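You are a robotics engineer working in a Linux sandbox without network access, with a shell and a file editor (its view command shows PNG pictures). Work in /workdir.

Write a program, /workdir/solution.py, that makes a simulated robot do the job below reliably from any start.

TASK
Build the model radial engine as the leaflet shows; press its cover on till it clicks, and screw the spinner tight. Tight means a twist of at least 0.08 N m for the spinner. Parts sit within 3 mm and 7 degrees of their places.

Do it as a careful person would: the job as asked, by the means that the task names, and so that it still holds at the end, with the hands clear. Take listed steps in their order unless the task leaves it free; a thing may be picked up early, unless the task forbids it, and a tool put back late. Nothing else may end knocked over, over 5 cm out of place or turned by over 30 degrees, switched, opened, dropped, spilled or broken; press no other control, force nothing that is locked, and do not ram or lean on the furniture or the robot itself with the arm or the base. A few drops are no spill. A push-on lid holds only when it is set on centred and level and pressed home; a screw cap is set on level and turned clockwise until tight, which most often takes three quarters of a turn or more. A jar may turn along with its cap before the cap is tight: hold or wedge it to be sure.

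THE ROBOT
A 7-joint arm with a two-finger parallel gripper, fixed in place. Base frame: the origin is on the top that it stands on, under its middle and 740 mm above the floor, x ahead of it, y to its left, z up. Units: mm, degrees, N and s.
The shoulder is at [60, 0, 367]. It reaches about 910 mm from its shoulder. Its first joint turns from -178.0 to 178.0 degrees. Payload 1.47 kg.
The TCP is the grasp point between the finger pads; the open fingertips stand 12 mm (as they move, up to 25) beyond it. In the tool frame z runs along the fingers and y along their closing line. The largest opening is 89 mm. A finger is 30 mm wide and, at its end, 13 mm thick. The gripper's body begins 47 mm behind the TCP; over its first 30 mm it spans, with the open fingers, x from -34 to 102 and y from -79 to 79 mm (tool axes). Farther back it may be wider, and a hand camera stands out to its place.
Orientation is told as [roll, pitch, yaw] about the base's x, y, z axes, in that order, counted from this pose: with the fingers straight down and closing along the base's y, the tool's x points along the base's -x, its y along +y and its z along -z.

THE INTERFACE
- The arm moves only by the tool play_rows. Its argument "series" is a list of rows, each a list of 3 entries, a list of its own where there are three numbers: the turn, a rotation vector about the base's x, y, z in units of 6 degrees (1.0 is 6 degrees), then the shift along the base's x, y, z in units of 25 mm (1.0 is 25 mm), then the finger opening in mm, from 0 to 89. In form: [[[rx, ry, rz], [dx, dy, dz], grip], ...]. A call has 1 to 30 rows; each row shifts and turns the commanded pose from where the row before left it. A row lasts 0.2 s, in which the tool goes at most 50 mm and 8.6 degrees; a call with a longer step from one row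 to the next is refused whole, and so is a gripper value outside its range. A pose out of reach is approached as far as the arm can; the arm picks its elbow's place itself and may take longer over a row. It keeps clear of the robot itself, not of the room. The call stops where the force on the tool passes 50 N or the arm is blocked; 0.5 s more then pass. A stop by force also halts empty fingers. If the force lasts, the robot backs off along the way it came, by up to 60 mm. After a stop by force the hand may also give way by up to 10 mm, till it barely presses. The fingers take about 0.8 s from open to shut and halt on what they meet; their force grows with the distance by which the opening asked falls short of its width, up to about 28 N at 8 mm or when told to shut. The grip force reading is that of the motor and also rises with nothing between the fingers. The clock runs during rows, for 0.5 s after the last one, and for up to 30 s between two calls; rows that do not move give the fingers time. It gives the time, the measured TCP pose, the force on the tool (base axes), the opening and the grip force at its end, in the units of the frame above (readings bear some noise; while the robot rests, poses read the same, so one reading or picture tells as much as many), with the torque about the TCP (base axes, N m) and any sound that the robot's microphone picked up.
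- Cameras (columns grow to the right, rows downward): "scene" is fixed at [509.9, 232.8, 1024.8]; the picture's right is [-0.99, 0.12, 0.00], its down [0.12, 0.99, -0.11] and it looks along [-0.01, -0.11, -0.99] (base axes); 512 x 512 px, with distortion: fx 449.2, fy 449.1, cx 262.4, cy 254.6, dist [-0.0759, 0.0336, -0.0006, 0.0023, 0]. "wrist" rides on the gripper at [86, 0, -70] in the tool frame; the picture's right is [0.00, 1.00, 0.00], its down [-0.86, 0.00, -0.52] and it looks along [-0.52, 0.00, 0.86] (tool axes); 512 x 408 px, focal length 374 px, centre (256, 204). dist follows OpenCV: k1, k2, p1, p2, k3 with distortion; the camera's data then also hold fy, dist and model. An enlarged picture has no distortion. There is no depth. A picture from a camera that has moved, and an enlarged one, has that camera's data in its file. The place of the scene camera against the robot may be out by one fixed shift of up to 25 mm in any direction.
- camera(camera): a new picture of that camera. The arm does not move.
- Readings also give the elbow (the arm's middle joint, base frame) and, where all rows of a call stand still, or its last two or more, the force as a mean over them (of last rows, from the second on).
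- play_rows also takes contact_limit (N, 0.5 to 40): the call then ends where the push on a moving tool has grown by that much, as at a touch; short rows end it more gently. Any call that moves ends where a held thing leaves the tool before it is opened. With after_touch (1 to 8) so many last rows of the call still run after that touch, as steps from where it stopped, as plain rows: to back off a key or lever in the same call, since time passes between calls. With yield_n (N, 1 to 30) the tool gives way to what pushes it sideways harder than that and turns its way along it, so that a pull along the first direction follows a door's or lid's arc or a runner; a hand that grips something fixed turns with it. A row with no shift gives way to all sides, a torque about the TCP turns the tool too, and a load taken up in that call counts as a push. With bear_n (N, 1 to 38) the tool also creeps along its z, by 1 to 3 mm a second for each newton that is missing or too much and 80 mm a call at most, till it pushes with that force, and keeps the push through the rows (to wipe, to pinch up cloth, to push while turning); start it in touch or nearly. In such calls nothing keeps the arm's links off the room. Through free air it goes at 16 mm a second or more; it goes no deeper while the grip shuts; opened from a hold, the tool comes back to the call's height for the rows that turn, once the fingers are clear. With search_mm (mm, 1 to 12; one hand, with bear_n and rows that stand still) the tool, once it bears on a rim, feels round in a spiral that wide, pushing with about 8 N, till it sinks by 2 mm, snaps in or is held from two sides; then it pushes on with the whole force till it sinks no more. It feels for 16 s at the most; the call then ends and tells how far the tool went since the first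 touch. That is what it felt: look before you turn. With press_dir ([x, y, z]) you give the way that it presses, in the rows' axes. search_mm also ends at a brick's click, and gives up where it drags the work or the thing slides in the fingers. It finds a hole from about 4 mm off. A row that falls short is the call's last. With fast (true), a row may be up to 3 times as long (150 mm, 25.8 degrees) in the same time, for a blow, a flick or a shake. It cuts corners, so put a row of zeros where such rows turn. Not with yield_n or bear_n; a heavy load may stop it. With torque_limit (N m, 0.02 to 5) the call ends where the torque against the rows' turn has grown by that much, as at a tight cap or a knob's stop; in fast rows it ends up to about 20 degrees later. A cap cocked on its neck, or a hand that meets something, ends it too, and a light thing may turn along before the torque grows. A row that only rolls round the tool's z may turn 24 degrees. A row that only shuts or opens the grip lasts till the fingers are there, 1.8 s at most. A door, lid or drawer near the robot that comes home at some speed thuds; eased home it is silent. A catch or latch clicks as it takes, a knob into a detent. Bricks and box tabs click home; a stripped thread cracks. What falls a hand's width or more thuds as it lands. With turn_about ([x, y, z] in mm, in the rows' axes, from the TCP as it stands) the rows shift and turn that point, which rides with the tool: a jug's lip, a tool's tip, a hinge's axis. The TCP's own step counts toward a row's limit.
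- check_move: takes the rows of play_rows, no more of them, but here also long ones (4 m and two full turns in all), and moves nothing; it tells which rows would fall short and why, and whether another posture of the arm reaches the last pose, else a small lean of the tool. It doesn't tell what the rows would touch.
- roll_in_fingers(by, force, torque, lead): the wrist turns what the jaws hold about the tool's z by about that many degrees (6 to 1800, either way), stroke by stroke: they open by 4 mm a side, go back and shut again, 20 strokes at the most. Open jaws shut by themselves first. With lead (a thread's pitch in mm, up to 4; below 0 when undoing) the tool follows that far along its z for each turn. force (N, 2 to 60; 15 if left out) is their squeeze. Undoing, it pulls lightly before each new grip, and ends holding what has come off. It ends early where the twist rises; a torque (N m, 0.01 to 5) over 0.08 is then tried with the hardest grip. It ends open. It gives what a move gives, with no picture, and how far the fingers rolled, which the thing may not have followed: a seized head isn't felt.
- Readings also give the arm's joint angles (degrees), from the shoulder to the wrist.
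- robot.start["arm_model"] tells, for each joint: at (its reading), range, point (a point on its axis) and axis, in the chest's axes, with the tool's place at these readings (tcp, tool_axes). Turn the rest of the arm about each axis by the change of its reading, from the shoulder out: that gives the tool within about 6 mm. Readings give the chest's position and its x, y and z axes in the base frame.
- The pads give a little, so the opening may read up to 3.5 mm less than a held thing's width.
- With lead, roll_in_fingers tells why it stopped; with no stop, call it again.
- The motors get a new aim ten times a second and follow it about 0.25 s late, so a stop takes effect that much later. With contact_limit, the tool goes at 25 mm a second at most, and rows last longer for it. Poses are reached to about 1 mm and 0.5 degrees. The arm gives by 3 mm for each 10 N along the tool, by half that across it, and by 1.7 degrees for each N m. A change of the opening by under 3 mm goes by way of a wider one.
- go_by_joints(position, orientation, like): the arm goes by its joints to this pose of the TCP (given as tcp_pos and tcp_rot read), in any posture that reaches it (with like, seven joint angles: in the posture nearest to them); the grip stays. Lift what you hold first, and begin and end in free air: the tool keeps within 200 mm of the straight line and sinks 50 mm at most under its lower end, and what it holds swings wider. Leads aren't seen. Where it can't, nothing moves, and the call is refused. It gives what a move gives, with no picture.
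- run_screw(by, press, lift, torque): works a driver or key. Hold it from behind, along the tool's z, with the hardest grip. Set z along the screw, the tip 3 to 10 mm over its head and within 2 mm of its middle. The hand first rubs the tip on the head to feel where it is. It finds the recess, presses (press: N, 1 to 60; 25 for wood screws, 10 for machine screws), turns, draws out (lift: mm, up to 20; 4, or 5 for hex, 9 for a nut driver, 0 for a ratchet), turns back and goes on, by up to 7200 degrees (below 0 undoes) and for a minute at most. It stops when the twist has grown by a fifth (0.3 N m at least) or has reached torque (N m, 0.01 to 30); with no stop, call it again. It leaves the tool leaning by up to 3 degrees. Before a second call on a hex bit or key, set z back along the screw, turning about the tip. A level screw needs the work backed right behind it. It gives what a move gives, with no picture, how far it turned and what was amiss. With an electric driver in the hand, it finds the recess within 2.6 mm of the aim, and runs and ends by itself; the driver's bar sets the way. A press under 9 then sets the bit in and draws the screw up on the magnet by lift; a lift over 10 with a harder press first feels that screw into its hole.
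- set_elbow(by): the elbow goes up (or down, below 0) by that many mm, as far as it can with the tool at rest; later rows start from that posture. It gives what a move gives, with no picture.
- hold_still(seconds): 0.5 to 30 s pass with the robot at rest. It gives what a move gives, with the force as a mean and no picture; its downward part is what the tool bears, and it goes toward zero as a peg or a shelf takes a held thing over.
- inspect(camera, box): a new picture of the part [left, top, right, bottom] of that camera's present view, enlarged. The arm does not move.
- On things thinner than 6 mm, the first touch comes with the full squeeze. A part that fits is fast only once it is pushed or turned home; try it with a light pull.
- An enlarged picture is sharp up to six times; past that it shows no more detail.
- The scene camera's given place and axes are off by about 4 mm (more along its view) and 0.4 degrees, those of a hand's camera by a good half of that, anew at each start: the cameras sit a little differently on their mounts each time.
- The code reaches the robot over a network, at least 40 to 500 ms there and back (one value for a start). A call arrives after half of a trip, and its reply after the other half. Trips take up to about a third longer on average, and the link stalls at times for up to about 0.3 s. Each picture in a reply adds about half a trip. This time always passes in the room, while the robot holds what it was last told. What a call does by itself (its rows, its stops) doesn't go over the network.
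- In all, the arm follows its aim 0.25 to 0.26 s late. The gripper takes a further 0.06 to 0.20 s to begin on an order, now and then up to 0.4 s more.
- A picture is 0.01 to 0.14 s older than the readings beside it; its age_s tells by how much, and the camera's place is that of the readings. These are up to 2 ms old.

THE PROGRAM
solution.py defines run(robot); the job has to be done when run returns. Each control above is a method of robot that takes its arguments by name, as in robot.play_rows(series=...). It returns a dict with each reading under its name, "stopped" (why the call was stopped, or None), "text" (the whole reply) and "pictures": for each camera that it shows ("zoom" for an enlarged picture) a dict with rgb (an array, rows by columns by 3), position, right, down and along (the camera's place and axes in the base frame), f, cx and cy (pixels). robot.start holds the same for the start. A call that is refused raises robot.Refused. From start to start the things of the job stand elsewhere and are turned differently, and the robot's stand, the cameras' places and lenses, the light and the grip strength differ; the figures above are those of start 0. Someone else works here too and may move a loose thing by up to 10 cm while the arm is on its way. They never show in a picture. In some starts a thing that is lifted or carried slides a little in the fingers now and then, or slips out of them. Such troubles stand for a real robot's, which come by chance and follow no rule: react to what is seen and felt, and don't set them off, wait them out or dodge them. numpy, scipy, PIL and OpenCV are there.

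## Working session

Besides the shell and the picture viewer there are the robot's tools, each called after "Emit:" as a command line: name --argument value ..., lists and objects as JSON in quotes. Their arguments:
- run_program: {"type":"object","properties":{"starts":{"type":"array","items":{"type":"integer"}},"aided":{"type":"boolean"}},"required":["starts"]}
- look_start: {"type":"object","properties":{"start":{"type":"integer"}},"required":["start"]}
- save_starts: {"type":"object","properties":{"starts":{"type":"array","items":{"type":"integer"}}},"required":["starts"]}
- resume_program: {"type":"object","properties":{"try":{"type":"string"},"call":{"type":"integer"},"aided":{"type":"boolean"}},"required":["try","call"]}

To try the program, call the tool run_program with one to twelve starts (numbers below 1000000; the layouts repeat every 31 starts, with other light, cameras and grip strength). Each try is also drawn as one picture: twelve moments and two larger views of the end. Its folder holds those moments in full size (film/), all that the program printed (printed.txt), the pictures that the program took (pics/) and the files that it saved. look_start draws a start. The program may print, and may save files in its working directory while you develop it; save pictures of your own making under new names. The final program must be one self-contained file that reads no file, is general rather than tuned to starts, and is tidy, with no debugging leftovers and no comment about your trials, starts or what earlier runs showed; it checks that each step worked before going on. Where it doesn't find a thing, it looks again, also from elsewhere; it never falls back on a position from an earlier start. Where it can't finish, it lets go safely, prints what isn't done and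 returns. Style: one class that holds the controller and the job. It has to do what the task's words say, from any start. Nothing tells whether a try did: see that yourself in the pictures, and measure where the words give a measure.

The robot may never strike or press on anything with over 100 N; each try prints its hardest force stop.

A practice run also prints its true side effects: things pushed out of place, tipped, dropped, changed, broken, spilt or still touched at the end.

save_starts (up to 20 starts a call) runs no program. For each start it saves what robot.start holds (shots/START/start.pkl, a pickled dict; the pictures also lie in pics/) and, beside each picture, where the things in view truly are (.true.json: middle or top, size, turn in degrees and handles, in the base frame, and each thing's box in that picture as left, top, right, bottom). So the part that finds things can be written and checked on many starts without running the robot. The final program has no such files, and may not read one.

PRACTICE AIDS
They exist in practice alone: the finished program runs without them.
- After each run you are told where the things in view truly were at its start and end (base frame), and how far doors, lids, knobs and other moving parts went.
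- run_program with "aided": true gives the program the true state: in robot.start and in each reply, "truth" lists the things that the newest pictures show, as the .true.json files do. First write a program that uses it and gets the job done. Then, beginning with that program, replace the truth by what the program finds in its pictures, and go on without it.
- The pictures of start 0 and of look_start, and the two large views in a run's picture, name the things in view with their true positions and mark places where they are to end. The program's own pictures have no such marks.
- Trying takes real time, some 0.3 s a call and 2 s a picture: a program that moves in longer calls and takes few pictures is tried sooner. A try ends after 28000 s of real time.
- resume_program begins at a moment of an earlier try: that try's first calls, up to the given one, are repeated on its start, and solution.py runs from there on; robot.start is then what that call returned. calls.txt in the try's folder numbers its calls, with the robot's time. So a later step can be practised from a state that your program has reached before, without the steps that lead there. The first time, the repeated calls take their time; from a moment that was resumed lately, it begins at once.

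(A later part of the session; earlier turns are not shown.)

```bash
cd /workdir && cat src/e_find.py src/f_grasp.py
```

```text
# ---------------------------------------------------------------- finding loose parts
# Plans are pictures of the mat's plane with 1 mm cells; columns run along the mat's x, rows along its y.

PLAN_X, PLAN_Y = np.arange(-200.0, 330.0), np.arange(-410.0, 410.0)
PLAN = np.dstack([*np.meshgrid(PLAN_X, PLAN_Y), np.zeros((len(PLAN_Y), len(PLAN_X)))])


def off_mat(points):
    """How far points, given in the mat's frame, lie outside the mat (below 0: inside)."""
    x, y = points[..., 0], points[..., 1]
    return np.maximum.reduce([MAT_X[0] - x, x - MAT_X[1], MAT_Y[0] - y, y - MAT_Y[1]])


def ramp(value, low, high):
    return np.clip((value - low) / (high - low), 0, 1).astype(np.float32)


def backdrop(tone, zone):
    """The slowly changing colour that most of the zone has."""
    small, zone = tone[::4, ::4], zone[::4, ::4]
    colour = plain = np.median(small[zone], axis=0) if zone.any() else np.zeros(3, np.float32)
    for _ in range(6):
        change = small - colour
        weight = (zone & (np.abs(change.mean(2)) < 0.13) & (change.std(2) < 0.035)).astype(np.float32)
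        colour = ((cv2.GaussianBlur(small * weight[..., None], (0, 0), 4) + 1e-4 * plain)
                  / (cv2.GaussianBlur(weight, (0, 0), 4)[..., None] + 1e-4))
    return cv2.resize(colour.astype(np.float32), tone.shape[1::-1])


def make_plan(views, mat):
    """Maps of the plan: which view shows a cell best, and how much the cell stands out from mat and table."""
    rgb, odd = np.zeros(PLAN.shape, np.float32), np.zeros(PLAN.shape[:2], np.float32)
    source, margin, outside = np.zeros(odd.shape, int), np.zeros(odd.shape), off_mat(PLAN)
    for number, view in enumerate(views):
        flat, inside = plane_picture(view, mat, PLAN_X, PLAN_Y)
        tone = np.log(cv2.medianBlur(flat, 5).astype(np.float32) + 20)
        strange = np.ones(odd.shape, np.float32)
        for zone, near, limit in ((outside < -3, outside < 5, 0.5), ((outside > 3) & (outside < 45), outside > -5, 0.3)):
            change = tone - backdrop(tone, zone & inside)
            strange[near] = np.minimum(strange, ramp(np.abs(change.mean(2)) + 2.5 * change.std(2), limit / 2, limit))[near]
        depth = ndimage.distance_transform_edt(np.pad(inside, 1))[1:-1, 1:-1]
        better = depth > margin
        rgb[better], odd[better], source[better], margin[better] = flat[better], strange[better], number, depth[better]
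    light, window = np.log(rgb.mean(2) + 20), np.ones((7, 7))
    contrast = cv2.dilate(light, window) - cv2.erode(light, window)
    red, green, blue = np.moveaxis(cv2.blur(rgb, (3, 3)) + 5, -1, 0)
    solid = np.where(abs(outside) < 4, cv2.morphologyEx(odd, cv2.MORPH_OPEN, np.ones((4, 4))), odd)
    solid[:, odd.mean(0) > 0.85] = 0
    return Record(source=source, odd=np.maximum(odd, ramp(contrast, 0.08, 0.16)), cues={
        "solid": solid, "busy": cv2.morphologyEx(solid * ramp(contrast, 0.2, 0.5), cv2.MORPH_CLOSE, np.ones((3, 3))),
        "warm": solid * ramp(red / blue, 1.35, 1.7), "red": solid * ramp(red / green, 1.5, 2.0),
        "blue": solid * ramp(blue / green, 1.15, 1.35), "pale": solid * ramp(np.minimum(red, blue), 60, 100)})


def find_leaflet(plan, mat):
    """The leaflet's frame: under the middle of its lower edge, with x pointing the way it leans."""
    grid = np.dstack([*np.meshgrid(np.arange(-100, 101.0), np.arange(-250, 251.0)), np.zeros((501, 201))])
    marks = cv2.morphologyEx(plan.odd, cv2.MORPH_CLOSE, np.ones((11, 11))) * (PLAN_X > MAT_X[1] + 12)
    marks *= clearance(np.zeros((2000, 2000)), apply(mat, PLAN)[..., None, :]) > 0
    best = (-1.0, None)
    for yaw in range(-20, 21):
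        x, y, _ = np.moveaxis(apply(turn(-Z * yaw), grid), -1, 0)
        stencil = np.where((x > 0) & (abs(y) < LEAFLET_HALF), 1.0, -1.0) * ((abs(x) < 20) & (abs(y) < LEAFLET_HALF + 25))
        score = cv2.filter2D(marks, -1, stencil.astype(np.float32), borderType=cv2.BORDER_CONSTANT) / (40 * LEAFLET_HALF)
        score[abs(PLAN_Y) > 130] = -1
        cell = np.unravel_index(score.argmax(), score.shape)
        if score.max() > best[0]:
            best = (score.max(), mat @ shift(PLAN[cell] + (3, 0, -MAT_TOP)) @ turn(Z * yaw))
    return best[1] if best[0] > 0.4 else None


def shadow_on_plan(points, view, mat):
    """The plan's cells (column, row) at which a view shows these points."""
    eye, points = apply(inverse(mat), view.eye), apply(inverse(mat), points)
    return (eye + (points - eye) * eye[2] / (eye[2] - points[..., 2:]))[..., :2] - PLAN[0, 0, :2]


def painted(size, triangles):
    mask = np.zeros(size, np.uint8)
    for corners in np.rint(triangles * 8).astype(np.int32):
        cv2.fillConvexPoly(mask, corners, 1, shift=3)
    return mask


def mat_share(model, pose, view):
    """How much of the shape's place in the view shows the green mat instead."""
    inside = cv2.erode(painted(view.rgb.shape[:2], project(view, apply(pose, model.triangles))), np.ones((3, 3))) > 0
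    return float(np.mean(greenness(view.rgb[inside]) > 0.1)) if inside.any() else 0.0


def spots(cue, part, count):
    """The places (cell, turn in degrees) where the part's top view covers most of the cue and little lies round it."""
    half = int(part.radius) + 8
    yaws = np.arange(0, 180, 300 / part.radius) if part.period in (180, 360) else [0]
    scores = []
    for yaw in yaws:
        inner = painted((2 * half + 1,) * 2, apply(turn(Z * yaw), part.rough.triangles)[..., :2] + half)
        outer = cv2.dilate(inner, np.ones((15, 15))) - cv2.dilate(inner, np.ones((7, 7)))
        scores.append(cv2.filter2D(cue, -1, inner / inner.sum() - 0.7 * outer / outer.sum(), borderType=cv2.BORDER_CONSTANT))
    score = np.max(scores, axis=0) * (off_mat(PLAN) < 90)
    found = []
    while len(found) < count and score.max() > 0.45:
        cell = np.unravel_index(score.argmax(), score.shape)
        found.append((cell, yaws[np.argmax([s[cell] for s in scores])], float(score[cell])))
        cv2.circle(score, (int(cell[1]), int(cell[0])), int(np.clip(part.radius, 14, 24)), 0, -1)
    return found


def sunk(part, pose, mat):
    """How far the part reaches below the mat or the table (below 0: it is above them)."""
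    points = apply(inverse(mat) @ pose, part.model.points)
    return float(np.max(np.minimum(-off_mat(points) * 3, 0).clip(-MAT_TOP) - points[:, 2]))


def resting_poses(part, rest, place, eye, mat, yaw=None):
    """Ways for a part that is seen at place from eye to lie on the mat, on the table or across the mat's edge."""
    local = apply(inverse(mat), place)
    outside = off_mat(local)
    outward = unit([off_mat(local + d) - off_mat(local - d) for d in (8 * X, 8 * Y)] + [0]) @ mat[:3, :3].T
    rolled = not part.period and abs(rest[2, 2]) < 0.5
    stances = [(0, MAT_TOP + height) for height in {0, part.raised} if outside < 12] + [(0, 0)] * int(outside > -8)
    if -10 < outside < part.radius + 10 and not rolled:
        stances += [(part.tilt * share, 0) for share in (0.3, 0.55, 0.8, 1)]
    step = np.clip(200 / part.radius, 2, 15)
    yaws = np.arange(0, 360 if rolled else part.period or 1, step)
    if yaw is not None:
        yaws = yaws[abs(wrap(yaws - yaw, 180)) < 2.1 * step]
    poses = []
    for spin, (tilt, floor) in itertools.product(yaws, stances):
        pose = shift(place) @ turn(np.cross(Z, outward) * tilt) @ turn(Z * spin) @ rest @ shift(-part.middle)
        rise = floor - apply(pose, part.rough.points)[:, 2].min()
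        poses.append(shift((eye - place) / (eye - place)[2] * rise) @ pose)
    return poses


def locate(part, place, views, mat, yaw=None, span=9, keep=2):
    """The best pose of a lying part near place in these views, and its match."""
    cell = np.clip(part.radius / 25, 0.7, 1.2)
    belief = np.diag([0, 0, 1, 0.1, 0.1, 0]) if len(views) == 1 else np.diag([0, 0, 0.1, 0.01, 0.01, 0])
    fits = []
    for rest in part.rests:
        guesses = resting_poses(part, rest, place, views[0].eye, mat, yaw)
        poses = search(part.rough, guesses, views, apply(guesses[0], part.middle), span, cell, keep * (1 + (rest[2, 2] > 0.5)))
        fits += [fit(part.model, pose, views, prior=(pose, belief)) for pose in poses]
    return max(fits, key=lambda entry: entry[1] - 0.01 * abs(sunk(part, entry[0], mat) + part.raised)
               - 0.4 * mat_share(part.rough, entry[0], views[0]) - 0.1 * (entry[0][2, 2] < 0.5 and not part.period))


def find_parts(views, plan, mat, known, wanted, doubted):
    """Loose parts in the survey's views. known: (pose, shape) of other things; wanted: (part, count) pairs;
    doubted: places where something was taken for a part before. Small parts look alike and compete for their places."""
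    free, items = np.ones(plan.odd.shape, np.float32), []

    def explain(pose, model):
        cell = np.clip(np.rint(apply(inverse(mat), pose[:3, 3]) - PLAN[0, 0]).astype(int)[1::-1], 0, np.array(free.shape) - 1)
        triangles = shadow_on_plan(apply(pose, model.triangles), views[plan.source[tuple(cell)]], mat)
        free[cv2.dilate(painted(free.shape, triangles), np.ones((7, 7))) > 0] = 0

    def candidates(part, count):
        for cell, yaw, score in spots(plan.cues[part.cue] * free, part, count + (5 if part.radius < 15 else 2)):
            view, yaw = views[plan.source[cell]], yaw + heading(mat[:3, 0]) if part.name in ("cylinder", "propeller") else None
            pose, match = locate(part, apply(mat, PLAN[cell]), [view], mat, yaw)
            middle = apply(pose, part.middle)
            if match + score > part.match + 0.55 and mat_share(part.model, pose, view) < 0.25:
                doubt = 0.25 * (pose[2, 2] < 0.5) + 0.4 * sum(distance(middle, place) < 14 for place in doubted)
                yield Record(part=part, pose=pose, middle=middle, match=match, merit=match + score - doubt, studied=False)

    for pose, model in known:
        explain(pose, model)
    for _, group in itertools.groupby(wanted, lambda entry: entry[0].radius < 14 or entry[0].name):
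        missing, chosen = {part.name: (part, count) for part, count in group}, []
        for item in sorted((item for entry in missing.values() for item in candidates(*entry)), key=lambda item: -item.merit):
            apart = all(distance(item.middle, other.middle) > min(item.part.radius + other.part.radius - 3, 20) for other in chosen)
            if apart and sum(other.part is item.part for other in chosen) < missing[item.part.name][1]:
                explain(item.pose, item.part.model)
                chosen.append(item)
        items += chosen
    return items
# ---------------------------------------------------------------- choosing grasps


def pinch(centre, yaws, width, depths, cost=0.0, offsets=(0, -5, 5, -9, 9), roll=0):
    """Ways to pinch a part at centre, along its y turned by each yaw. depths: how far the fingertips may reach past
    centre, best first; offsets: where centre may lie across the pads."""
    return [Record(frame=shift(centre) @ turn(Z * yaw) @ turn(X * roll), width=width, depths=depths, offsets=offsets, cost=cost)
            for yaw in yaws]


def pinches_of(name):
    """The pinches of a part, leaving out those that its symmetry repeats."""
    both = (0, 180)

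    def wall(radius, height, width, depths):
        return [p for a in range(0, 180, 15) for p in pinch(level(a) * radius + Z * height, (a - 90, a + 90), width, depths, 1.0, (0,))]

    def gear(width):
        faces = [p for roll in (90, -90) for p in pinch(Z * 5, (0,), 10.0, (width / 2 - 2, 2), 1.0, roll=roll)]
        return pinch(Z * 5, (0,), width, (3.3, 1.8, 0.3, -1.2)) + faces

    if name == "exhaust ring":
        return pinch((57, 0, 6), both, 12.0, (4.3, 2.8, 1.3), 0.0, (-6, 6, -9, 9, 0)) + wall(40.2, 6, 11.3, (4.3, 2.8, 1.3))
    if name == "ignition ring":
        return (pinch(Z * 4, range(-50, 51, 10), 76.0, (2.6, 1.4, 0.4, -1), offsets=(0, -5, 5, -9, 9, -12, 12))
                + pinch((47, 0, 6), both, 12.4, (4.3, 2.8, 1.3), 0.8, (-8, 8, -11, 11)) + wall(33.4, 4.5, 9.2, (2.6, 1.4)))
    if name == "cylinder":
        barrel = [p for yaw, cost in ((0, 0.0), (180, 0.4)) for p in pinch((5, 0, 10), (yaw,), 19.9, (7, 5.5, 4, 2.5), cost, (0, -3, 3, -7, 7))]
        return (barrel + pinch((16, 0, 11), both, 19.9, (5, 2.5), 2.0, (-9, 9))
                + pinch((0.2, 0, 13), (90, 270), 54.4, (10, 7, 4, 1), 1.0, (0, -4, 4, -8, 8))
                + [p for roll in (90, -90) for p in pinch((5, 0, 10.5), both, 21.0, (7, 4, 2), 1.5, (0, -5, 5, -9, 9), roll)])
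    if name == "cover":
        return (pinch(Z * 6, range(0, 120, 15), 59.7, (2.7, 1.5, 0.3))
                + pinch((PIN_CIRCLE, 0, 17), range(0, 360, 30), 5.1, (5, 3), 2.0, (0, -9, 9)))
    if name == "housing":
        return pinch(Z * 7, (0,), 58.8, (4.5, 3, 1.5, 0))
    if name == "propeller":
        return pinch(Z * 5.5, (0, -12, 12), 23.9, (3.8, 2.3, 0.8))
    if name == "hub plate":
        return pinch(Z * 2, (0,), 25.8, (1.0, 0.4))
    if name == "spinner":
        return pinch(Z * 7, (0,), 25.9, (5.3, 3.8, 2.3))
    return gear(13.5 if name == "small gear" else 18.3)


def grasps_of(name, model):
    """A part's grasps in which the fingers meet it only at the pinch: the hand's pose in the part's frame, the width
    between the pads, and a cost."""
    found = []
    pitches = np.array([turn(Y * pitch) @ FINGERS_DOWN for pitch in range(0, 360, 10)])
    for way in pinches_of(name):
        for (rank, depth), (order, offset) in itertools.product(enumerate(way.depths), enumerate(way.offsets)):
            poses = way.frame @ pitches @ shift(-offset, 0, depth - fingertip(way.width))
            x, y, z = np.moveaxis(spread(np.linalg.inv(poses), model.points), -1, 0)
            fouling = (abs(x) < 16) & (z < fingertip(way.width) + 0.8) & (abs(abs(y) - way.width / 2 - 9.7) < 9.2)
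            fouling |= (abs(x) < 30) & (z < -44)
            found += [(pose, way.width, way.cost + 0.25 * rank + 0.3 * ((order + 1) // 2)) for pose in poses[~fouling.any(1)]]
    poses, widths, costs = map(np.array, zip(*found))
    return Record(poses=poses, widths=widths, costs=costs)


def margin_maps(heights):
    return [widened(heights, by) for by in (1, 3, 6)]


def squeeze_cost(maps, hands, width, gap, overhang=False):
    """How hemmed in the hand is, with its fingers opened by gap; infinite where it would touch something."""
    points = hand_points(round(width), round(min(width + gap, FULL_OPENING)))
    cost = np.where(clearance(maps[0], spread(hands, points[:240]), overhang) < 0.7, np.inf, 0.0)
    for heights, extra in zip(maps, (np.inf, 1.2, 0.3)):
        open_ = np.nonzero(cost < np.inf)[0]
        cost[open_] += np.where(hand_clearance(heights, hands[open_], points, overhang) < 0.7, extra, 0.0)
    return cost


def approach_of(part, pose, hand, pick, room):
    """Where the hand waits before it goes in along its fingers: clear of the robot's stand, also with the part."""
    shutting = hand_points(round(pick.width), round(pick.opening))
    points = np.vstack([shutting, apply(inverse(hand) @ pose, part.rough.points)])
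    for back, lift in itertools.product((45, 70, 95, 30), (LIFT, 6)):
        hover = shift(Z * lift) @ hand @ shift(-Z * back)
        way = np.array(line(hand @ shift(-Z * 8), hover, 10) + [shift(Z * lift) @ hand])
        if (strain(hover) < np.inf and hand_clearance(room.all[2], hover, points) > 3
                and hand_clearance(room.rest[0], way, shutting, True).min() > 0):
            return hover, lift
    return None, 0


def picks(part, pose, room):
    """The grasps that the arm can take on a lying part, about cheapest first."""
    grasps = part.grasps
    hands = (pose @ part.turns[:, None] @ grasps.poses).reshape(-1, 4, 4)
    index = np.nonzero((hands[:, 2, 2] < -0.4) & (abs(hands[:, 2, 1]) < 0.6))[0]
    least = grasps.costs[index % len(grasps.costs)] + strain(hands[index])
    order = np.argsort(least)[:np.isfinite(least).sum()]
    for first in range(0, len(order), 60):
        batch, bound = index[order[first:first + 60]], least[order[first:first + 60]]
        styles, found = batch % len(grasps.costs), []
        for width in np.unique(grasps.widths[styles]):
            same = np.nonzero(grasps.widths[styles] == width)[0]
            squeeze = np.array([squeeze_cost(room.rest, hands[batch[same]], width, gap, True) + extra for gap, extra in ((11, 0), (6, 0.6), (3.5, 1.5))])
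            found += [Record(style=styles[k], grasp=grasps.poses[styles[k]], hand=hands[batch[k]], width=width, least=bound[0],
                             opening=min(width + (11, 6, 3.5)[costs.argmin()], FULL_OPENING), cost=bound[k] + costs.min())
                      for k, costs in zip(same, squeeze.T) if costs.min() < np.inf]
        yield from sorted(found, key=lambda pick: pick.cost)


def best_berth(berths, costs, pick, maps, bound=np.inf):
    """The best of these poses for letting go of a part that is held as in pick, if it costs less than bound."""
    hands, best = berths @ pick.grasp, (bound, None)
    least = costs + strain(hands) + np.where(strain(shift(Z * 70) @ hands) < np.inf, 0, np.inf)
    order = np.argsort(least)
    for first in range(0, len(order), 24):
        batch = order[first:first + 24]
        batch = batch[least[batch] < best[0]]
        if not len(batch):
            break
        total = least[batch] + squeeze_cost(maps, hands[batch], pick.width, RELEASE)
        if total.min() < best[0]:
            best = (total.min(), berths[batch[total.argmin()]])
    return best if best[1] is not None else (np.inf, None)


def direct_plans(part, pose, seats, room):
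    """Ways to take a lying part straight to one of its seats, the best first."""
    plans = []
    for pick in picks(part, pose, room) if pose[2, 2] > 0.3 else ():
        plans.sort(key=lambda plan: plan.cost)
        while plans and plans[0].cost <= pick.least + 0.2:
            yield plans.pop(0)
        if pick.style not in room.seating:
            room.seating[pick.style] = best_berth(seats.poses, seats.costs, pick, room.rest)
        cost, seat = room.seating[pick.style]
        if seat is not None:
            plans.append(Record(pick=pick, berth=seat, final=True, cost=pick.cost + 2 * cost))
    yield from sorted(plans, key=lambda plan: plan.cost)


def free_spots(part, heights, mat):
    """A few well separated places on the mat with most room round them, at an easy reach."""
    cells = apply(mat, PLAN[::4, ::4])
    column, row = np.moveaxis(np.clip(np.rint(cells[..., :2]).astype(int) + 1000, 0, 1999), -1, 0)
    room = 4 * ndimage.distance_transform_edt(heights[row, column] < MAT_TOP + 1)
    reach = np.linalg.norm((cells - SHOULDER)[..., :2], axis=2)
    score = np.minimum(room - part.radius, 45) - 0.15 * np.maximum(abs(reach - 480) - 120, 0)
    score[(room < 12) | (off_mat(PLAN[::4, ::4]) > -min(part.radius, 35) - 15)] = -np.inf
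    found = []
    while len(found) < 5 and score.max() > -np.inf:
        found.append(cells[np.unravel_index(score.argmax(), score.shape)])
        score[np.linalg.norm(cells - found[-1], axis=2) < 70] = -np.inf
    return found


def staging_poses(part, rest, room, mat):
    """Poses (with a cost) in which a part lies on the mat in the way of rest, clear of everything."""
    lying = shift(-apply(rest, part.middle)) @ rest
    lying = shift(-Z * apply(lying, part.model.points)[:, 2].min()) @ lying
    places = free_spots(part, room.rest[0], mat)
    poses = np.array([shift(place) @ turn(Z * yaw) @ lying for place in places for yaw in range(0, 360, 15)]).reshape(-1, 4, 4)
    free = clearance(room.rest[2], spread(poses, part.rough.points)) > -0.5
    return poses[free], np.repeat(np.arange(len(places)) * 0.15, 24)[free]


def staging_plans(part, pose, seats, room, mat):
    """Ways to set a part down in the open, nearer to upright. It may be let go tilted as long as it falls the right way."""
    lean, plans, tried = angle(pose[:3, 2], Z), [], set()
    lyings = [(rest, angle(rest[:3, 2], Z)) for rest in part.rests]
    lyings = [(rest, left, *staging_poses(part, rest, room, mat)) for rest, left in lyings if left < min(lean + 40, 100)]
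    for pick in picks(part, pose, room):
        if plans and pick.least + 3 > min(plan.cost for plan in plans) + 0.5:
            break
        if pick.style in tried:
            continue
        tried.add(pick.style)
        for rest, left, poses, costs in lyings:
            axis = pick.grasp[:3, 1]
            if abs((rest[:3, :3] @ axis)[2]) > 0.1 or not len(poses):
                continue
            for tilt in np.arange(-3, 4) / 3 * (part.topple if left < 1 else 10):
                tilted = turn(axis * tilt, part.middle)
                if (rest @ tilted @ pick.grasp)[2, 2] > -0.4:
                    continue
                rise = apply(rest, part.model.points)[:, 2].min() - apply(rest @ tilted, part.model.points)[:, 2].min()
                extra = 3 + left / 15 + (tilt / 20) ** 2
                bound = min([plan.cost + 0.5 for plan in plans] + [np.inf]) - pick.cost
                cost, berth = best_berth(shift(Z * rise) @ poses @ tilted, costs + extra, pick, room.rest, bound)
                if berth is not None:
                    plans.append(Record(pick=pick, berth=berth, final=False, cost=pick.cost + cost,
                                        settled=shift(-Z * rise) @ berth @ inverse(tilted)))
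    plans = sorted(plans, key=lambda plan: plan.cost)[:8]
    for plan in plans:
        sequel = next(direct_plans(part, plan.settled, seats, room), None)
        plan.cost += 6 if sequel is None else min(sequel.cost, 6)
    return sorted(plans, key=lambda plan: plan.cost)


def plans_for(item, seats, heights, others, mat):
    """Ways to handle a lying part, the best first: straight to a seat, or by way of a better place on the mat."""
    room = Record(all=margin_maps(heights), rest=margin_maps(others), seating={})
    direct = direct_plans(item.part, item.pose, seats, room)

    def in_order():
        plan = next(direct, None)
        while plan is not None and plan.cost < 4:
            yield plan
            plan = next(direct, None)
        late = [plan] + list(itertools.islice(direct, 20)) if plan is not None else []
        yield from sorted(late + staging_plans(item.part, item.pose, seats, room, mat), key=lambda entry: entry.cost)

    for plan in in_order():
        plan.pick.hover, plan.pick.lift = approach_of(item.part, item.pose, plan.pick.hand, plan.pick, room)
        if plan.pick.hover is not None:
            yield plan
```

```bash
cd /workdir && cat src/m_job.py
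```

```text
# ---------------------------------------------------------------- the job


class Trouble(Exception):
    """A step did not work; the hand is still under control."""


class EngineBuilder:
    def __init__(self, robot):
        self.robot = robot
        self.kit = build_kit()
        self.case = shape(crankcase_solids(), 2.5)
        self.sounds = []
        self.note(robot.start)
        self.aim, self.opening = self.hand, FULL_OPENING
        self.lens = robot.start["pictures"]["wrist"]
        self.mount = inverse(self.hand) @ camera_pose(self.lens)
        self.camera_error = np.zeros(6)
        self.mat = self.engine = self.leaflet = self.held = None
        self.loose, self.built, self.doubted, self.surveys = [], [], [], 0

    # ---- moving

    def note(self, reply):
        self.reply, self.hand = reply, pose_of(reply["tcp_pos"], reply["tcp_rot"])
        self.sounds += [line for line in reply["text"].splitlines() if line.startswith("heard")]
        return reply

    def rows_through(self, poses):
        return [[(rotvec_between(a, b) / 6).tolist(), ((b - a)[:3, 3] / 25).tolist(), float(self.opening)]
                for a, b in zip([self.aim] + poses, poses)]

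    def play(self, poses, **options):
        """Run the hand through the poses; gives the reason if it was stopped on the way."""
        for first in range(0, len(poses), 30):
            batch = poses[first:first + 30]
            reply = self.note(self.robot.play_rows(series=self.rows_through(batch), **options))
            reason = reply["stopped"] or ("out of reach" in reply["text"] and "out of reach")
            self.aim = self.hand if reason else batch[-1]
            if reason:
                return reason
        return None

    def glide(self, poses, **options):
        """A move through free air, ending at rest, where the arm's standing error is taken into account."""
        reason = self.play(poses + poses[-1:], **options)
        if reason:
            raise Trouble(f"the arm was stopped ({reason})")
        self.aim = nudged(self.aim, 0.75 * np.r_[(self.hand - self.aim)[:3, 3], rotvec_between(self.aim, self.hand)])

    def steer(self, goal):
        """A short move that is corrected until the hand really stands at the goal."""
        for _ in range(3):
            self.glide(line(self.aim, goal, 5))
            if distance(self.hand[:3, 3], goal[:3, 3]) < 0.8:
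                break

    def carried_points(self):
        points = hand_points(round(self.opening), round(min(self.opening + 10, FULL_OPENING)))
        return points if self.held is None else np.vstack([points, apply(self.held.pose, self.held.part.rough.points)])

    def route(self, goal):
        """Up, round the base at a height that clears everything, and down to the goal."""
        start, end = polar(self.aim), polar(goal)
        end[1] = start[1] + wrap(end[1] - start[1])
        way = np.linspace(start, end, 25)
        if distance(self.aim[:2, 3], goal[:2, 3]) > 8 or np.linalg.norm(rotvec_between(self.aim, goal)) > 8:
            room = hand_clearance(widened(self.heights(), 8), np.array([from_polar(q) for q in way]), self.carried_points())
            way[:, 2] = np.maximum(way[:, 2], (way[:, 2] + 25 - room).max())
        stations = np.vstack([start, way, end])
        corners = [from_polar(q) for q in stations]
        marks = np.cumsum([0] + [max(distance(a[:3, 3], b[:3, 3]) / 36, np.linalg.norm(rotvec_between(a, b)) / 7.5) + 1e-6
                                 for a, b in zip(corners, corners[1:])])
        stops = np.r_[np.linspace(0, marks[-1], int(marks[-1]) + 2)[1:], max(marks[-1] - 0.2, 0.8 * marks[-1])]
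        return [from_polar([np.interp(stop, marks, column) for column in stations.T]) for stop in np.sort(stops)]

    def in_reach(self, poses):
        chosen = [poses[k] for k in np.unique(np.linspace(0, len(poses) - 1, 30).round().astype(int))]
        return "fall short" not in self.robot.check_move(series=self.rows_through(chosen))["text"]

    def travel(self, goal, then=()):
        """Go to a goal from which the arm can also go on to the poses in then."""
        route = self.route(goal)
        if not self.in_reach(route + list(then)):
            if max(abs(self.reply["joint angles"][2]), abs(self.reply["joint angles"][4])) > 12:
                self.set_posture(goal)
                route = self.route(goal)
            if not self.in_reach(route + list(then)):
                raise Trouble("a pose is out of reach")
        self.glide(route)

    def set_posture(self, goal):
        """Go by the joints to a place high over the goal, so that the elbow ends up on top and the wrist untwisted."""
        def high_over(pose):
            radius, bearing, *_, spin = polar(pose)
            return np.array([np.clip(radius, 360, 520), bearing, 340, 0, 0, spin])

        self.play(line(self.aim, shift(Z * np.clip(260 - self.aim[2, 3], 0, 70)) @ self.aim, 30))
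        self.glide(line(self.aim, from_polar(high_over(self.aim)), 30))
        place = high_over(goal)
        pose = from_polar(place)
        orientation = Rotation.from_matrix((pose @ FINGERS_DOWN)[:3, :3]).as_euler("xyz", degrees=True)
        self.note(self.robot.go_by_joints(position=pose[:3, 3].tolist(), orientation=orientation.tolist(),
                                          like=[place[1], -10, 0, 125, 0, 55, 180 - place[5]]))
        self.aim = pose

    def fixtures(self):
        placed = [(self.engine, self.case), (self.mat, FRAME)] + [(self.engine @ item.pose, item.part.model) for item in self.built]
        return placed + [(self.leaflet, LEAFLET)]

    def heights(self, without=None):
        loose = [(item.pose, item.part.model) for item in self.loose if item is not without]
        return height_map([(self.mat, MAT), (self.mat, RAILS)] + self.fixtures() + loose)

    # ---- looking

    def photo(self, box, others=()):
        """An enlarged picture from the hand's camera; the fingers and the (pose, shape) pairs in others may hide things."""
        picture = self.robot.inspect(camera="wrist", box=[int(v) for v in box])["pictures"]["zoom"]
        hiding = [finger_faces(self.hand, self.reply["width"])] + [apply(pose, model.triangles) for pose, model in others]
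        return make_view(picture, self.camera_error, np.vstack(hiding))

    def close_up(self, centre, radius, others=()):
        """An enlarged picture of the ball round centre."""
        local = apply(inverse(self.hand @ self.mount), centre)
        size = np.array(self.lens["rgb"].shape[1::-1])
        middle = local[:2] / local[2] * self.lens["f"] + (self.lens["cx"], self.lens["cy"])
        span = size * np.clip(2 * radius * self.lens["f"] / local[2] / size[1], 1 / 6, 1)
        corner = np.clip(middle - span / 2, 0, size - span)
        return self.photo(np.r_[corner, corner + span], others)

    def sighting(self, target, way, slant, reach, above=10.0):
        """The hand's pose with the camera at reach from target, on its side toward the heading way,
        slant degrees off the vertical; the target shows that many degrees above the picture's middle."""
        ray = self.mount[:3, :3] @ apply(turn(X * above), Z)
        pitch = np.degrees(np.arctan2(-ray[0], ray[2])) - slant
        hand = turn(Z * (way + 180)) @ turn(Y * pitch) @ FINGERS_DOWN
        return shift(target - apply(hand, self.mount[:3, 3] + ray * reach)) @ hand

    def find_engine(self):
        """Find the mat, then the crankcase on it, and with that the hand camera's place on its mount."""
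        size = self.robot.start["pictures"]["scene"]["rgb"].shape[1::-1]
        scene = self.robot.inspect(camera="scene", box=[0, 0, *size])["pictures"]["zoom"]
        frame, score = find_mat([make_view(scene)])
        centre = apply(frame, Z * CASE_TOP)
        bearing = heading(centre - SHOULDER)
        self.mat, self.engine, self.leaflet = frame, frame, frame @ shift(200, 0, -MAT_TOP)
        overhead = self.sighting(centre, bearing, 5, 330)
        self.set_posture(overhead)
        self.glide(line(self.aim, overhead, 30))
        view = self.close_up(centre, 125)
        guesses = [frame @ turn(Z * (quarter + off)) for quarter in range(0, 360, 90) for off in range(-6, 7, 3)]
        fits = [fit(self.case, pose, [view], prior=(pose, UPRIGHT)) for pose in search(self.case, guesses, [view], centre, 50, 1.5)]
        self.engine, match = max(fits, key=lambda entry: entry[1])
        self.mat, self.leaflet = self.engine, self.engine @ shift(200, 0, -MAT_TOP)
        centre, pictures = apply(self.engine, Z * CASE_TOP), [view.picture]
        for way, slant, reach in ((-100, 30, 200), (-30, 40, 170), (30, 10, 190), (100, 30, 220)):
            self.travel(self.sighting(centre, bearing + way, slant, reach))
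            pictures.append(self.close_up(centre, 68).picture)
        self.engine, self.camera_error, match = calibrate(self.case, *rough_mounting(self.case, self.engine, centre, pictures), pictures)
        self.mat = self.engine

    def survey(self):
        """Look over the mat and the table round it, strip by strip, for the leaflet and the parts still to be built in."""
        along = self.mat[:3, 1] * np.sign(self.mat[:3, 1] @ (self.mat[:3, 3] - SHOULDER))
        across, further = ((25, 0), (25, 0), (-40, 45), (90, -30))[self.surveys % 4]
        views, self.opening, self.surveys = [], FULL_OPENING, self.surveys + 1
        for strip, slant in ((-1, 20), (0, 3), (1, -5)):
            with contextlib.suppress(Trouble):
                self.travel(self.sighting(apply(self.mat, X * across) + along * (255 * strip + further), heading(along), slant, 440))
            views += [self.photo((left, 0, left + 351, 280)) for left in (0, 161)]
        plan = make_plan(views, self.mat)
        if (leaflet := find_leaflet(plan, self.mat)) is not None:
            self.leaflet = leaflet
        built = [item.part.name for item in self.built]
        wanted = [(part, ORDER.count(name) - built.count(name)) for name, part in self.kit.items()]
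        self.loose = find_parts(views, plan, self.mat, self.fixtures() + [(np.eye(4), STAND)], [w for w in wanted if w[1]], self.doubted)

    def forget(self, item):
        self.loose = [other for other in self.loose if other is not item]

    def viewpoints(self, target, reach):
        """Two hand poses from which the camera sees target from well apart."""
        heights, points, bearing = widened(self.heights(), 8), self.carried_points(), heading(target - SHOULDER)
        options = []
        for way, slant, above in itertools.product(range(-150, 151, 30), (-25, -10, 5, 20, 35), (10, -3)):
            hand = self.sighting(target, bearing + way, slant, reach, above)
            ray = unit(apply(hand, self.mount[:3, 3]) - target)
            cost = strain(hand) + (slant / 50) ** 2 + 0.2 * (above < 0)
            if (cost < np.inf and hand_clearance(heights, hand, points) > 25
                    and clearance(heights, target + ray * np.arange(35, reach, 4)[:, None], True) > 0):
                options.append((cost, hand, ray))
        pairs = [(a[0] + b[0] + np.linalg.norm(rotvec_between(a[1], b[1])) / 150 + max(30 - angle(a[2], b[2]), 0) / 4, a[1], b[1])
                 for a, b in itertools.combinations(sorted(options, key=lambda option: option[0])[:40], 2)]
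        if not pairs:
            raise Trouble("no clear view")
        hands = min(pairs, key=lambda pair: pair[0])[1:]
        return sorted(hands, key=lambda hand: np.linalg.norm(rotvec_between(self.aim, hand)))

    def study(self, item):
        """Measure a loose part from two sides; false if it is not there."""
        part, centre = item.part, apply(item.pose, item.part.middle)
        item.views, self.opening = [], FULL_OPENING
        for hand in self.viewpoints(centre, max(185, 3.2 * part.radius)):
            self.travel(hand)
            item.views.append(self.close_up(centre, part.radius + 14))
        yaw = heading(item.pose[:3, 0]) if part.name in ("cylinder", "propeller") else None
        item.pose, item.match = locate(part, centre, item.views, self.mat, yaw, 15, 3)
        item.studied = item.match > part.match and mat_share(part.model, item.pose, item.views[0]) < 0.3
        return item.studied

    # ---- handling

    def set_fingers(self, opening, rows=1):
        self.opening = float(np.clip(opening, 0, FULL_OPENING))
        self.play([self.aim] * rows)

    def seats(self, part):
        """Poses (with a cost) in which a part may be let go in the engine."""
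        cover = next((item.pose for item in self.built if item.part.name == "cover"), np.eye(4))
        if part.name == "cylinder":
            places = [turn(Z * 360 * k / 7) @ shift(50.6, 0, SEAT_HEIGHT[part.name]) for k in range(7)]
        elif part.name == "small gear":
            places = [shift(apply(cover, level(120 * k) * PIN_CIRCLE) * (1, 1, 0) + Z * COVER_TOP) for k in range(3)]
        else:
            places = [shift(Z * SEAT_HEIGHT[part.name]) @ turn(Z * 90 * (part.period == 180))]
        taken = [item.pose[:3, 3] for item in self.built if item.part is part]
        places = [place for place in places if all(distance(place[:3, 3], other) > 8 for other in taken)]
        drops = (0, 3, 6, 9, 11) if part.name == "large gear" else (0,)
        poses, costs = zip(*[(self.engine @ place @ shift(Z * drop) @ spin, drop / 20)
                             for place in places for spin in part.turns for drop in drops])
        return Record(poses=np.array(poses), costs=np.array(costs))

    def pick_up(self, item, pick):
        """Go in round the part, close and lift."""
        part = item.part
        self.opening = pick.opening
        self.travel(pick.hover, [pick.hand] * 3)
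        view = self.close_up(apply(item.pose, part.middle), part.radius + 10)
        pose, match = fit(part.model, item.pose, [view], (0.6, 0.3, 0.15), (item.pose, np.diag([1, 1, 30, 3, 3, 0.3])))
        if match < 0.15:
            item.studied = False
            raise Trouble(f"the {part.name} is not where it was")
        hand = fit(part.model, item.pose, item.views + [view], (0.4, 0.2, 0.15))[0] @ inverse(item.pose) @ pick.hand
        near = hand @ shift(-Z * 22)
        self.glide(line(self.aim, near, 5), contact_limit=6)
        stopped = self.play(line(self.aim, hand @ shift(-Z * 6), 4) + line(hand @ shift(-Z * 6), hand, 2) + [hand], contact_limit=6)
        if stopped and distance(self.hand[:3, 3], hand[:3, 3]) < 2.5:
            self.play([shift(Z * 0.7) @ self.hand])
        elif stopped:
            item.studied = False
            self.play(line(self.aim, pick.hover, 10))
            raise Trouble(f"the fingers met something at the {part.name}")
        self.set_fingers(pick.width - 10, 2)
        if not -4.5 < self.reply["width"] - pick.width < 3:
            self.set_fingers(pick.opening, 2)
            self.play(line(self.aim, pick.hover, 10))
            raise Trouble(f"the fingers missed the {part.name}")
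        slide = apply(inverse(self.hand), hand[:3, 3]) * (1, 0, 1)
        self.held = Record(part=part, pose=shift(slide) @ inverse(pick.grasp), width=pick.width)
        self.forget(item)
        raised = shift(Z * pick.lift) @ hand
        self.glide(line(self.aim, raised, 4) + line(raised, pick.hover, 12))

    def holding(self):
        return -4.5 < self.reply["width"] - self.held.width < 3

    def measure_held(self):
        """Where the part sits in the fingers, from a picture."""
        held = self.held
        if not self.holding():
            raise Trouble(f"the {held.part.name} is not in the fingers")
        expected = self.hand @ held.pose
        view = self.close_up(apply(expected, held.part.middle), held.part.radius + 6, self.fixtures())
        lever = apply(self.hand, Z * (fingertip(held.width) - 5)) - expected[:3, 3]
        to_pads = np.kron(np.eye(2), self.hand[:3, :3].T) @ np.block([[np.eye(3), np.radians(np.cross(np.eye(3), lever).T)],
                                                                      [np.zeros((3, 3)), np.eye(3)]])
        firm, slid = (fit(held.part.model, expected, [view], sigmas, (expected, to_pads.T @ np.diag(belief) @ to_pads))
                      for sigmas, belief in (((0.8, 0.4, 0.2, 0.15), (1, 3, 100, 30, 30, 1)),
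                                             ((2.5, 1.5, 0.8, 0.4, 0.2, 0.15), (0.2, 3, 0.5, 3, 0.05, 1))))
        pose, held.match = slid if slid[1] > 1.12 * firm[1] else firm
        held.pose = inverse(self.hand) @ pose

    def refit_engine(self, view):
        """The crankcase has some play in its frame: measure where it stands now."""
        rigid = [(np.eye(4), self.case)] + [(item.pose, item.part.model) for item in self.built if item.part.name == "cover"]
        covering = [apply(self.engine @ item.pose, item.part.model.triangles) for item in self.built if item.part.name != "cover"]
        if self.held is not None:
            covering.append(apply(self.hand @ self.held.pose, self.held.part.model.triangles))
        view = Record(**{**vars(view), "hiding": np.vstack([view.hiding] + covering)})
        belief = (self.engine, UPRIGHT + np.diag([2, 2, 0, 0, 0, 2]))
        self.engine, match = fit(joined(rigid), self.engine, [view], (0.8, 0.4, 0.2, 0.15), belief)
        return match

    def shortfall(self, target):
        return (self.hand @ self.held.pose)[2, 3] - target[2, 3]

    def lower_onto(self, target, entry, slack=2.0):
        """Lower the held part, slowly where it enters (at that height) and arrives. Where it is held up, press lightly
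        and move the way the lead-in pushes it. Gives how far it stopped short."""
        aside, stalls, held_up = np.zeros(3), 0, False

        def hand(short):
            return shift(aside + Z * short) @ target @ inverse(self.held.pose)

        for _ in range(20):
            before = self.shortfall(target)
            if held_up:
                self.play([hand(before - 2.3)] * 3)
                force = np.array(self.reply.get("mean force", self.reply["ft_force"]))
                aside[:2] += 0.17 * force[:2] * (np.linalg.norm(force[:2]) > 0.8)
                held_up = force[2] > 2.5 or self.shortfall(target) < 3
                stalls = stalls + 1 if held_up and self.shortfall(target) > before - 0.8 else 0
            else:
                poses = [self.aim]
                for short, step in ((entry - target[2, 3] - 8, 1.5), (3, 3), (-0.8, 1.5)):
                    if -1 < short < (poses[-1] @ self.held.pose)[2, 3] - target[2, 3]:
                        poses += line(poses[-1], hand(short), step)
                self.play(poses[1:], contact_limit=6)
                held_up = True
            if self.shortfall(target) < (slack if stalls else 0.9) or stalls > 4:
                break
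        return self.shortfall(target)

    def let_go(self):
        """Open the fingers and take them straight up, clear of the part."""
        self.play([self.hand])
        self.set_fingers(self.held.width + RELEASE, 2)
        self.held = None
        free, clear = (shift(Z * rise) @ self.aim for rise in (12, max(45, MAT_TOP + SHAFT_TOP + 32 - self.aim[2, 3])))
        self.glide(line(self.aim, free, 4) + line(free, clear, 15))

    def stage(self, plan):
        """Set the held part down on the mat, to take it anew."""
        part, berth = self.held.part, plan.berth
        self.travel(shift(Z * 20) @ berth @ inverse(self.held.pose))
        self.measure_held()
        self.lower_onto(berth, berth[2, 3] + 8, 10)
        self.let_go()
        self.loose.append(Record(part=part, pose=plan.settled, middle=apply(plan.settled, part.middle), studied=False))

    def build_in(self, berth):
        """Take the held part to its seat, push it home and let go."""
        part, seat = self.held.part, inverse(self.engine) @ berth
        entry = MAT_TOP + ENTRY_HEIGHT.get(part.name, SHAFT_TOP)

        def above(gap):
            return shift(Z * (entry + gap - berth[2, 3])) @ self.engine @ seat @ inverse(self.held.pose)

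        self.sounds = []
        self.travel(above(9), [berth @ inverse(self.held.pose)] * 3)
        for attempt in range(3):
            self.measure_held()
            self.refit_engine(self.close_up(apply(self.engine, Z * 60), 62))
            self.steer(above(4))
            short = self.lower_onto(self.engine @ seat, entry)
            if short < (9 if part.name in ("cover", "spinner") else 3):
                break
            self.glide(line(self.aim, above(9), 4))
        else:
            raise Trouble(f"the {part.name} does not go in")
        if part.name == "cover":
            self.press_cover()
        if part.name == "spinner":
            self.screw_spinner()
        self.let_go()
        self.check_seat(part, seat)

    def press_cover(self):
        """Press the cover home, harder and harder until it has clicked."""
        for _ in range(14):
            self.play([shift(-Z * 1.2) @ self.aim])
            clicked = any("snap" in sound or "click" in sound for sound in self.sounds)
            if self.reply["ft_force"][2] > (12 if clicked else 38):
                break
        if not clicked:
            raise Trouble("the cover has not clicked")

    def screw_spinner(self):
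        for _ in range(4):
            self.note(self.robot.roll_in_fingers(by=720, force=15, torque=0.12, lead=2))
            self.aim = self.hand
            if "twist" in self.reply["text"] or self.reply["stopped"]:
                break

    def check_seat(self, part, seat):
        """Look at a part that was just let go in the engine."""
        seat = shift(Z * (SEAT_HEIGHT[part.name] - seat[2, 3])) @ seat
        item = Record(part=part, pose=seat)
        self.built.append(item)
        middle = apply(self.engine @ seat, part.middle)
        centre = (middle + apply(self.engine, Z * 60)) / 2
        self.opening = FULL_OPENING
        self.travel(self.sighting(centre, heading(self.aim[:3, 0]), 30, max(185, 2.6 * part.radius), 2))
        self.refit_engine(self.close_up(apply(self.engine, Z * 50), 66))
        others = [(self.engine, self.case)] + [(self.engine @ other.pose, other.part.model) for other in self.built[:-1]]
        view = self.close_up(middle, part.radius + 12, others)
        guesses = [shift(Z * rise) @ self.engine @ seat for rise in (0, 3, 6, 9)]
        pose, match = max((fit(part.model, guess, [view], prior=(guess, np.diag([10, 10, 0.1, 0.3, 0.3, 0.05]))) for guess in guesses),
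                          key=lambda entry: entry[1])
        if part.name == "cover":
            item.pose = turn(Z * heading((inverse(self.engine) @ pose)[:3, 0])) @ shift(seat[:3, 3])
        self.seen = inverse(self.engine @ seat) @ pose, match

    def fetch(self, name):
        """Build in one part of that name."""
        part = self.kit[name]
        for _ in range(6):
            try:
                candidates = [item for item in self.loose if item.part is part]
                if not candidates:
                    raise Trouble(f"no {name} is in sight")
                item = max(candidates, key=lambda entry: (entry.pose[2, 2] > 0.9, -abs(distance(entry.pose[:2, 3], SHOULDER[:2]) - 480)))
                if not item.studied and not self.study(item):
                    self.doubted.append(item.middle)
                    raise Trouble(f"the {name} is not where it was")
                plan = next(plans_for(item, self.seats(part), self.heights(), self.heights(item), self.mat), None)
                if plan is None:
                    raise Trouble(f"no grasp for the {name}")
                self.pick_up(item, plan.pick)
                if plan.final:
                    self.build_in(plan.berth)
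                    return
                self.stage(plan)
            except Trouble as trouble:
                print(trouble)
                if self.held is not None and self.holding():
                    raise
                self.held = None
                self.survey()
        raise Trouble(f"the {name} is not built in")

    def build(self):
        self.find_engine()
        self.survey()
        for name in ORDER:
            self.fetch(name)
```

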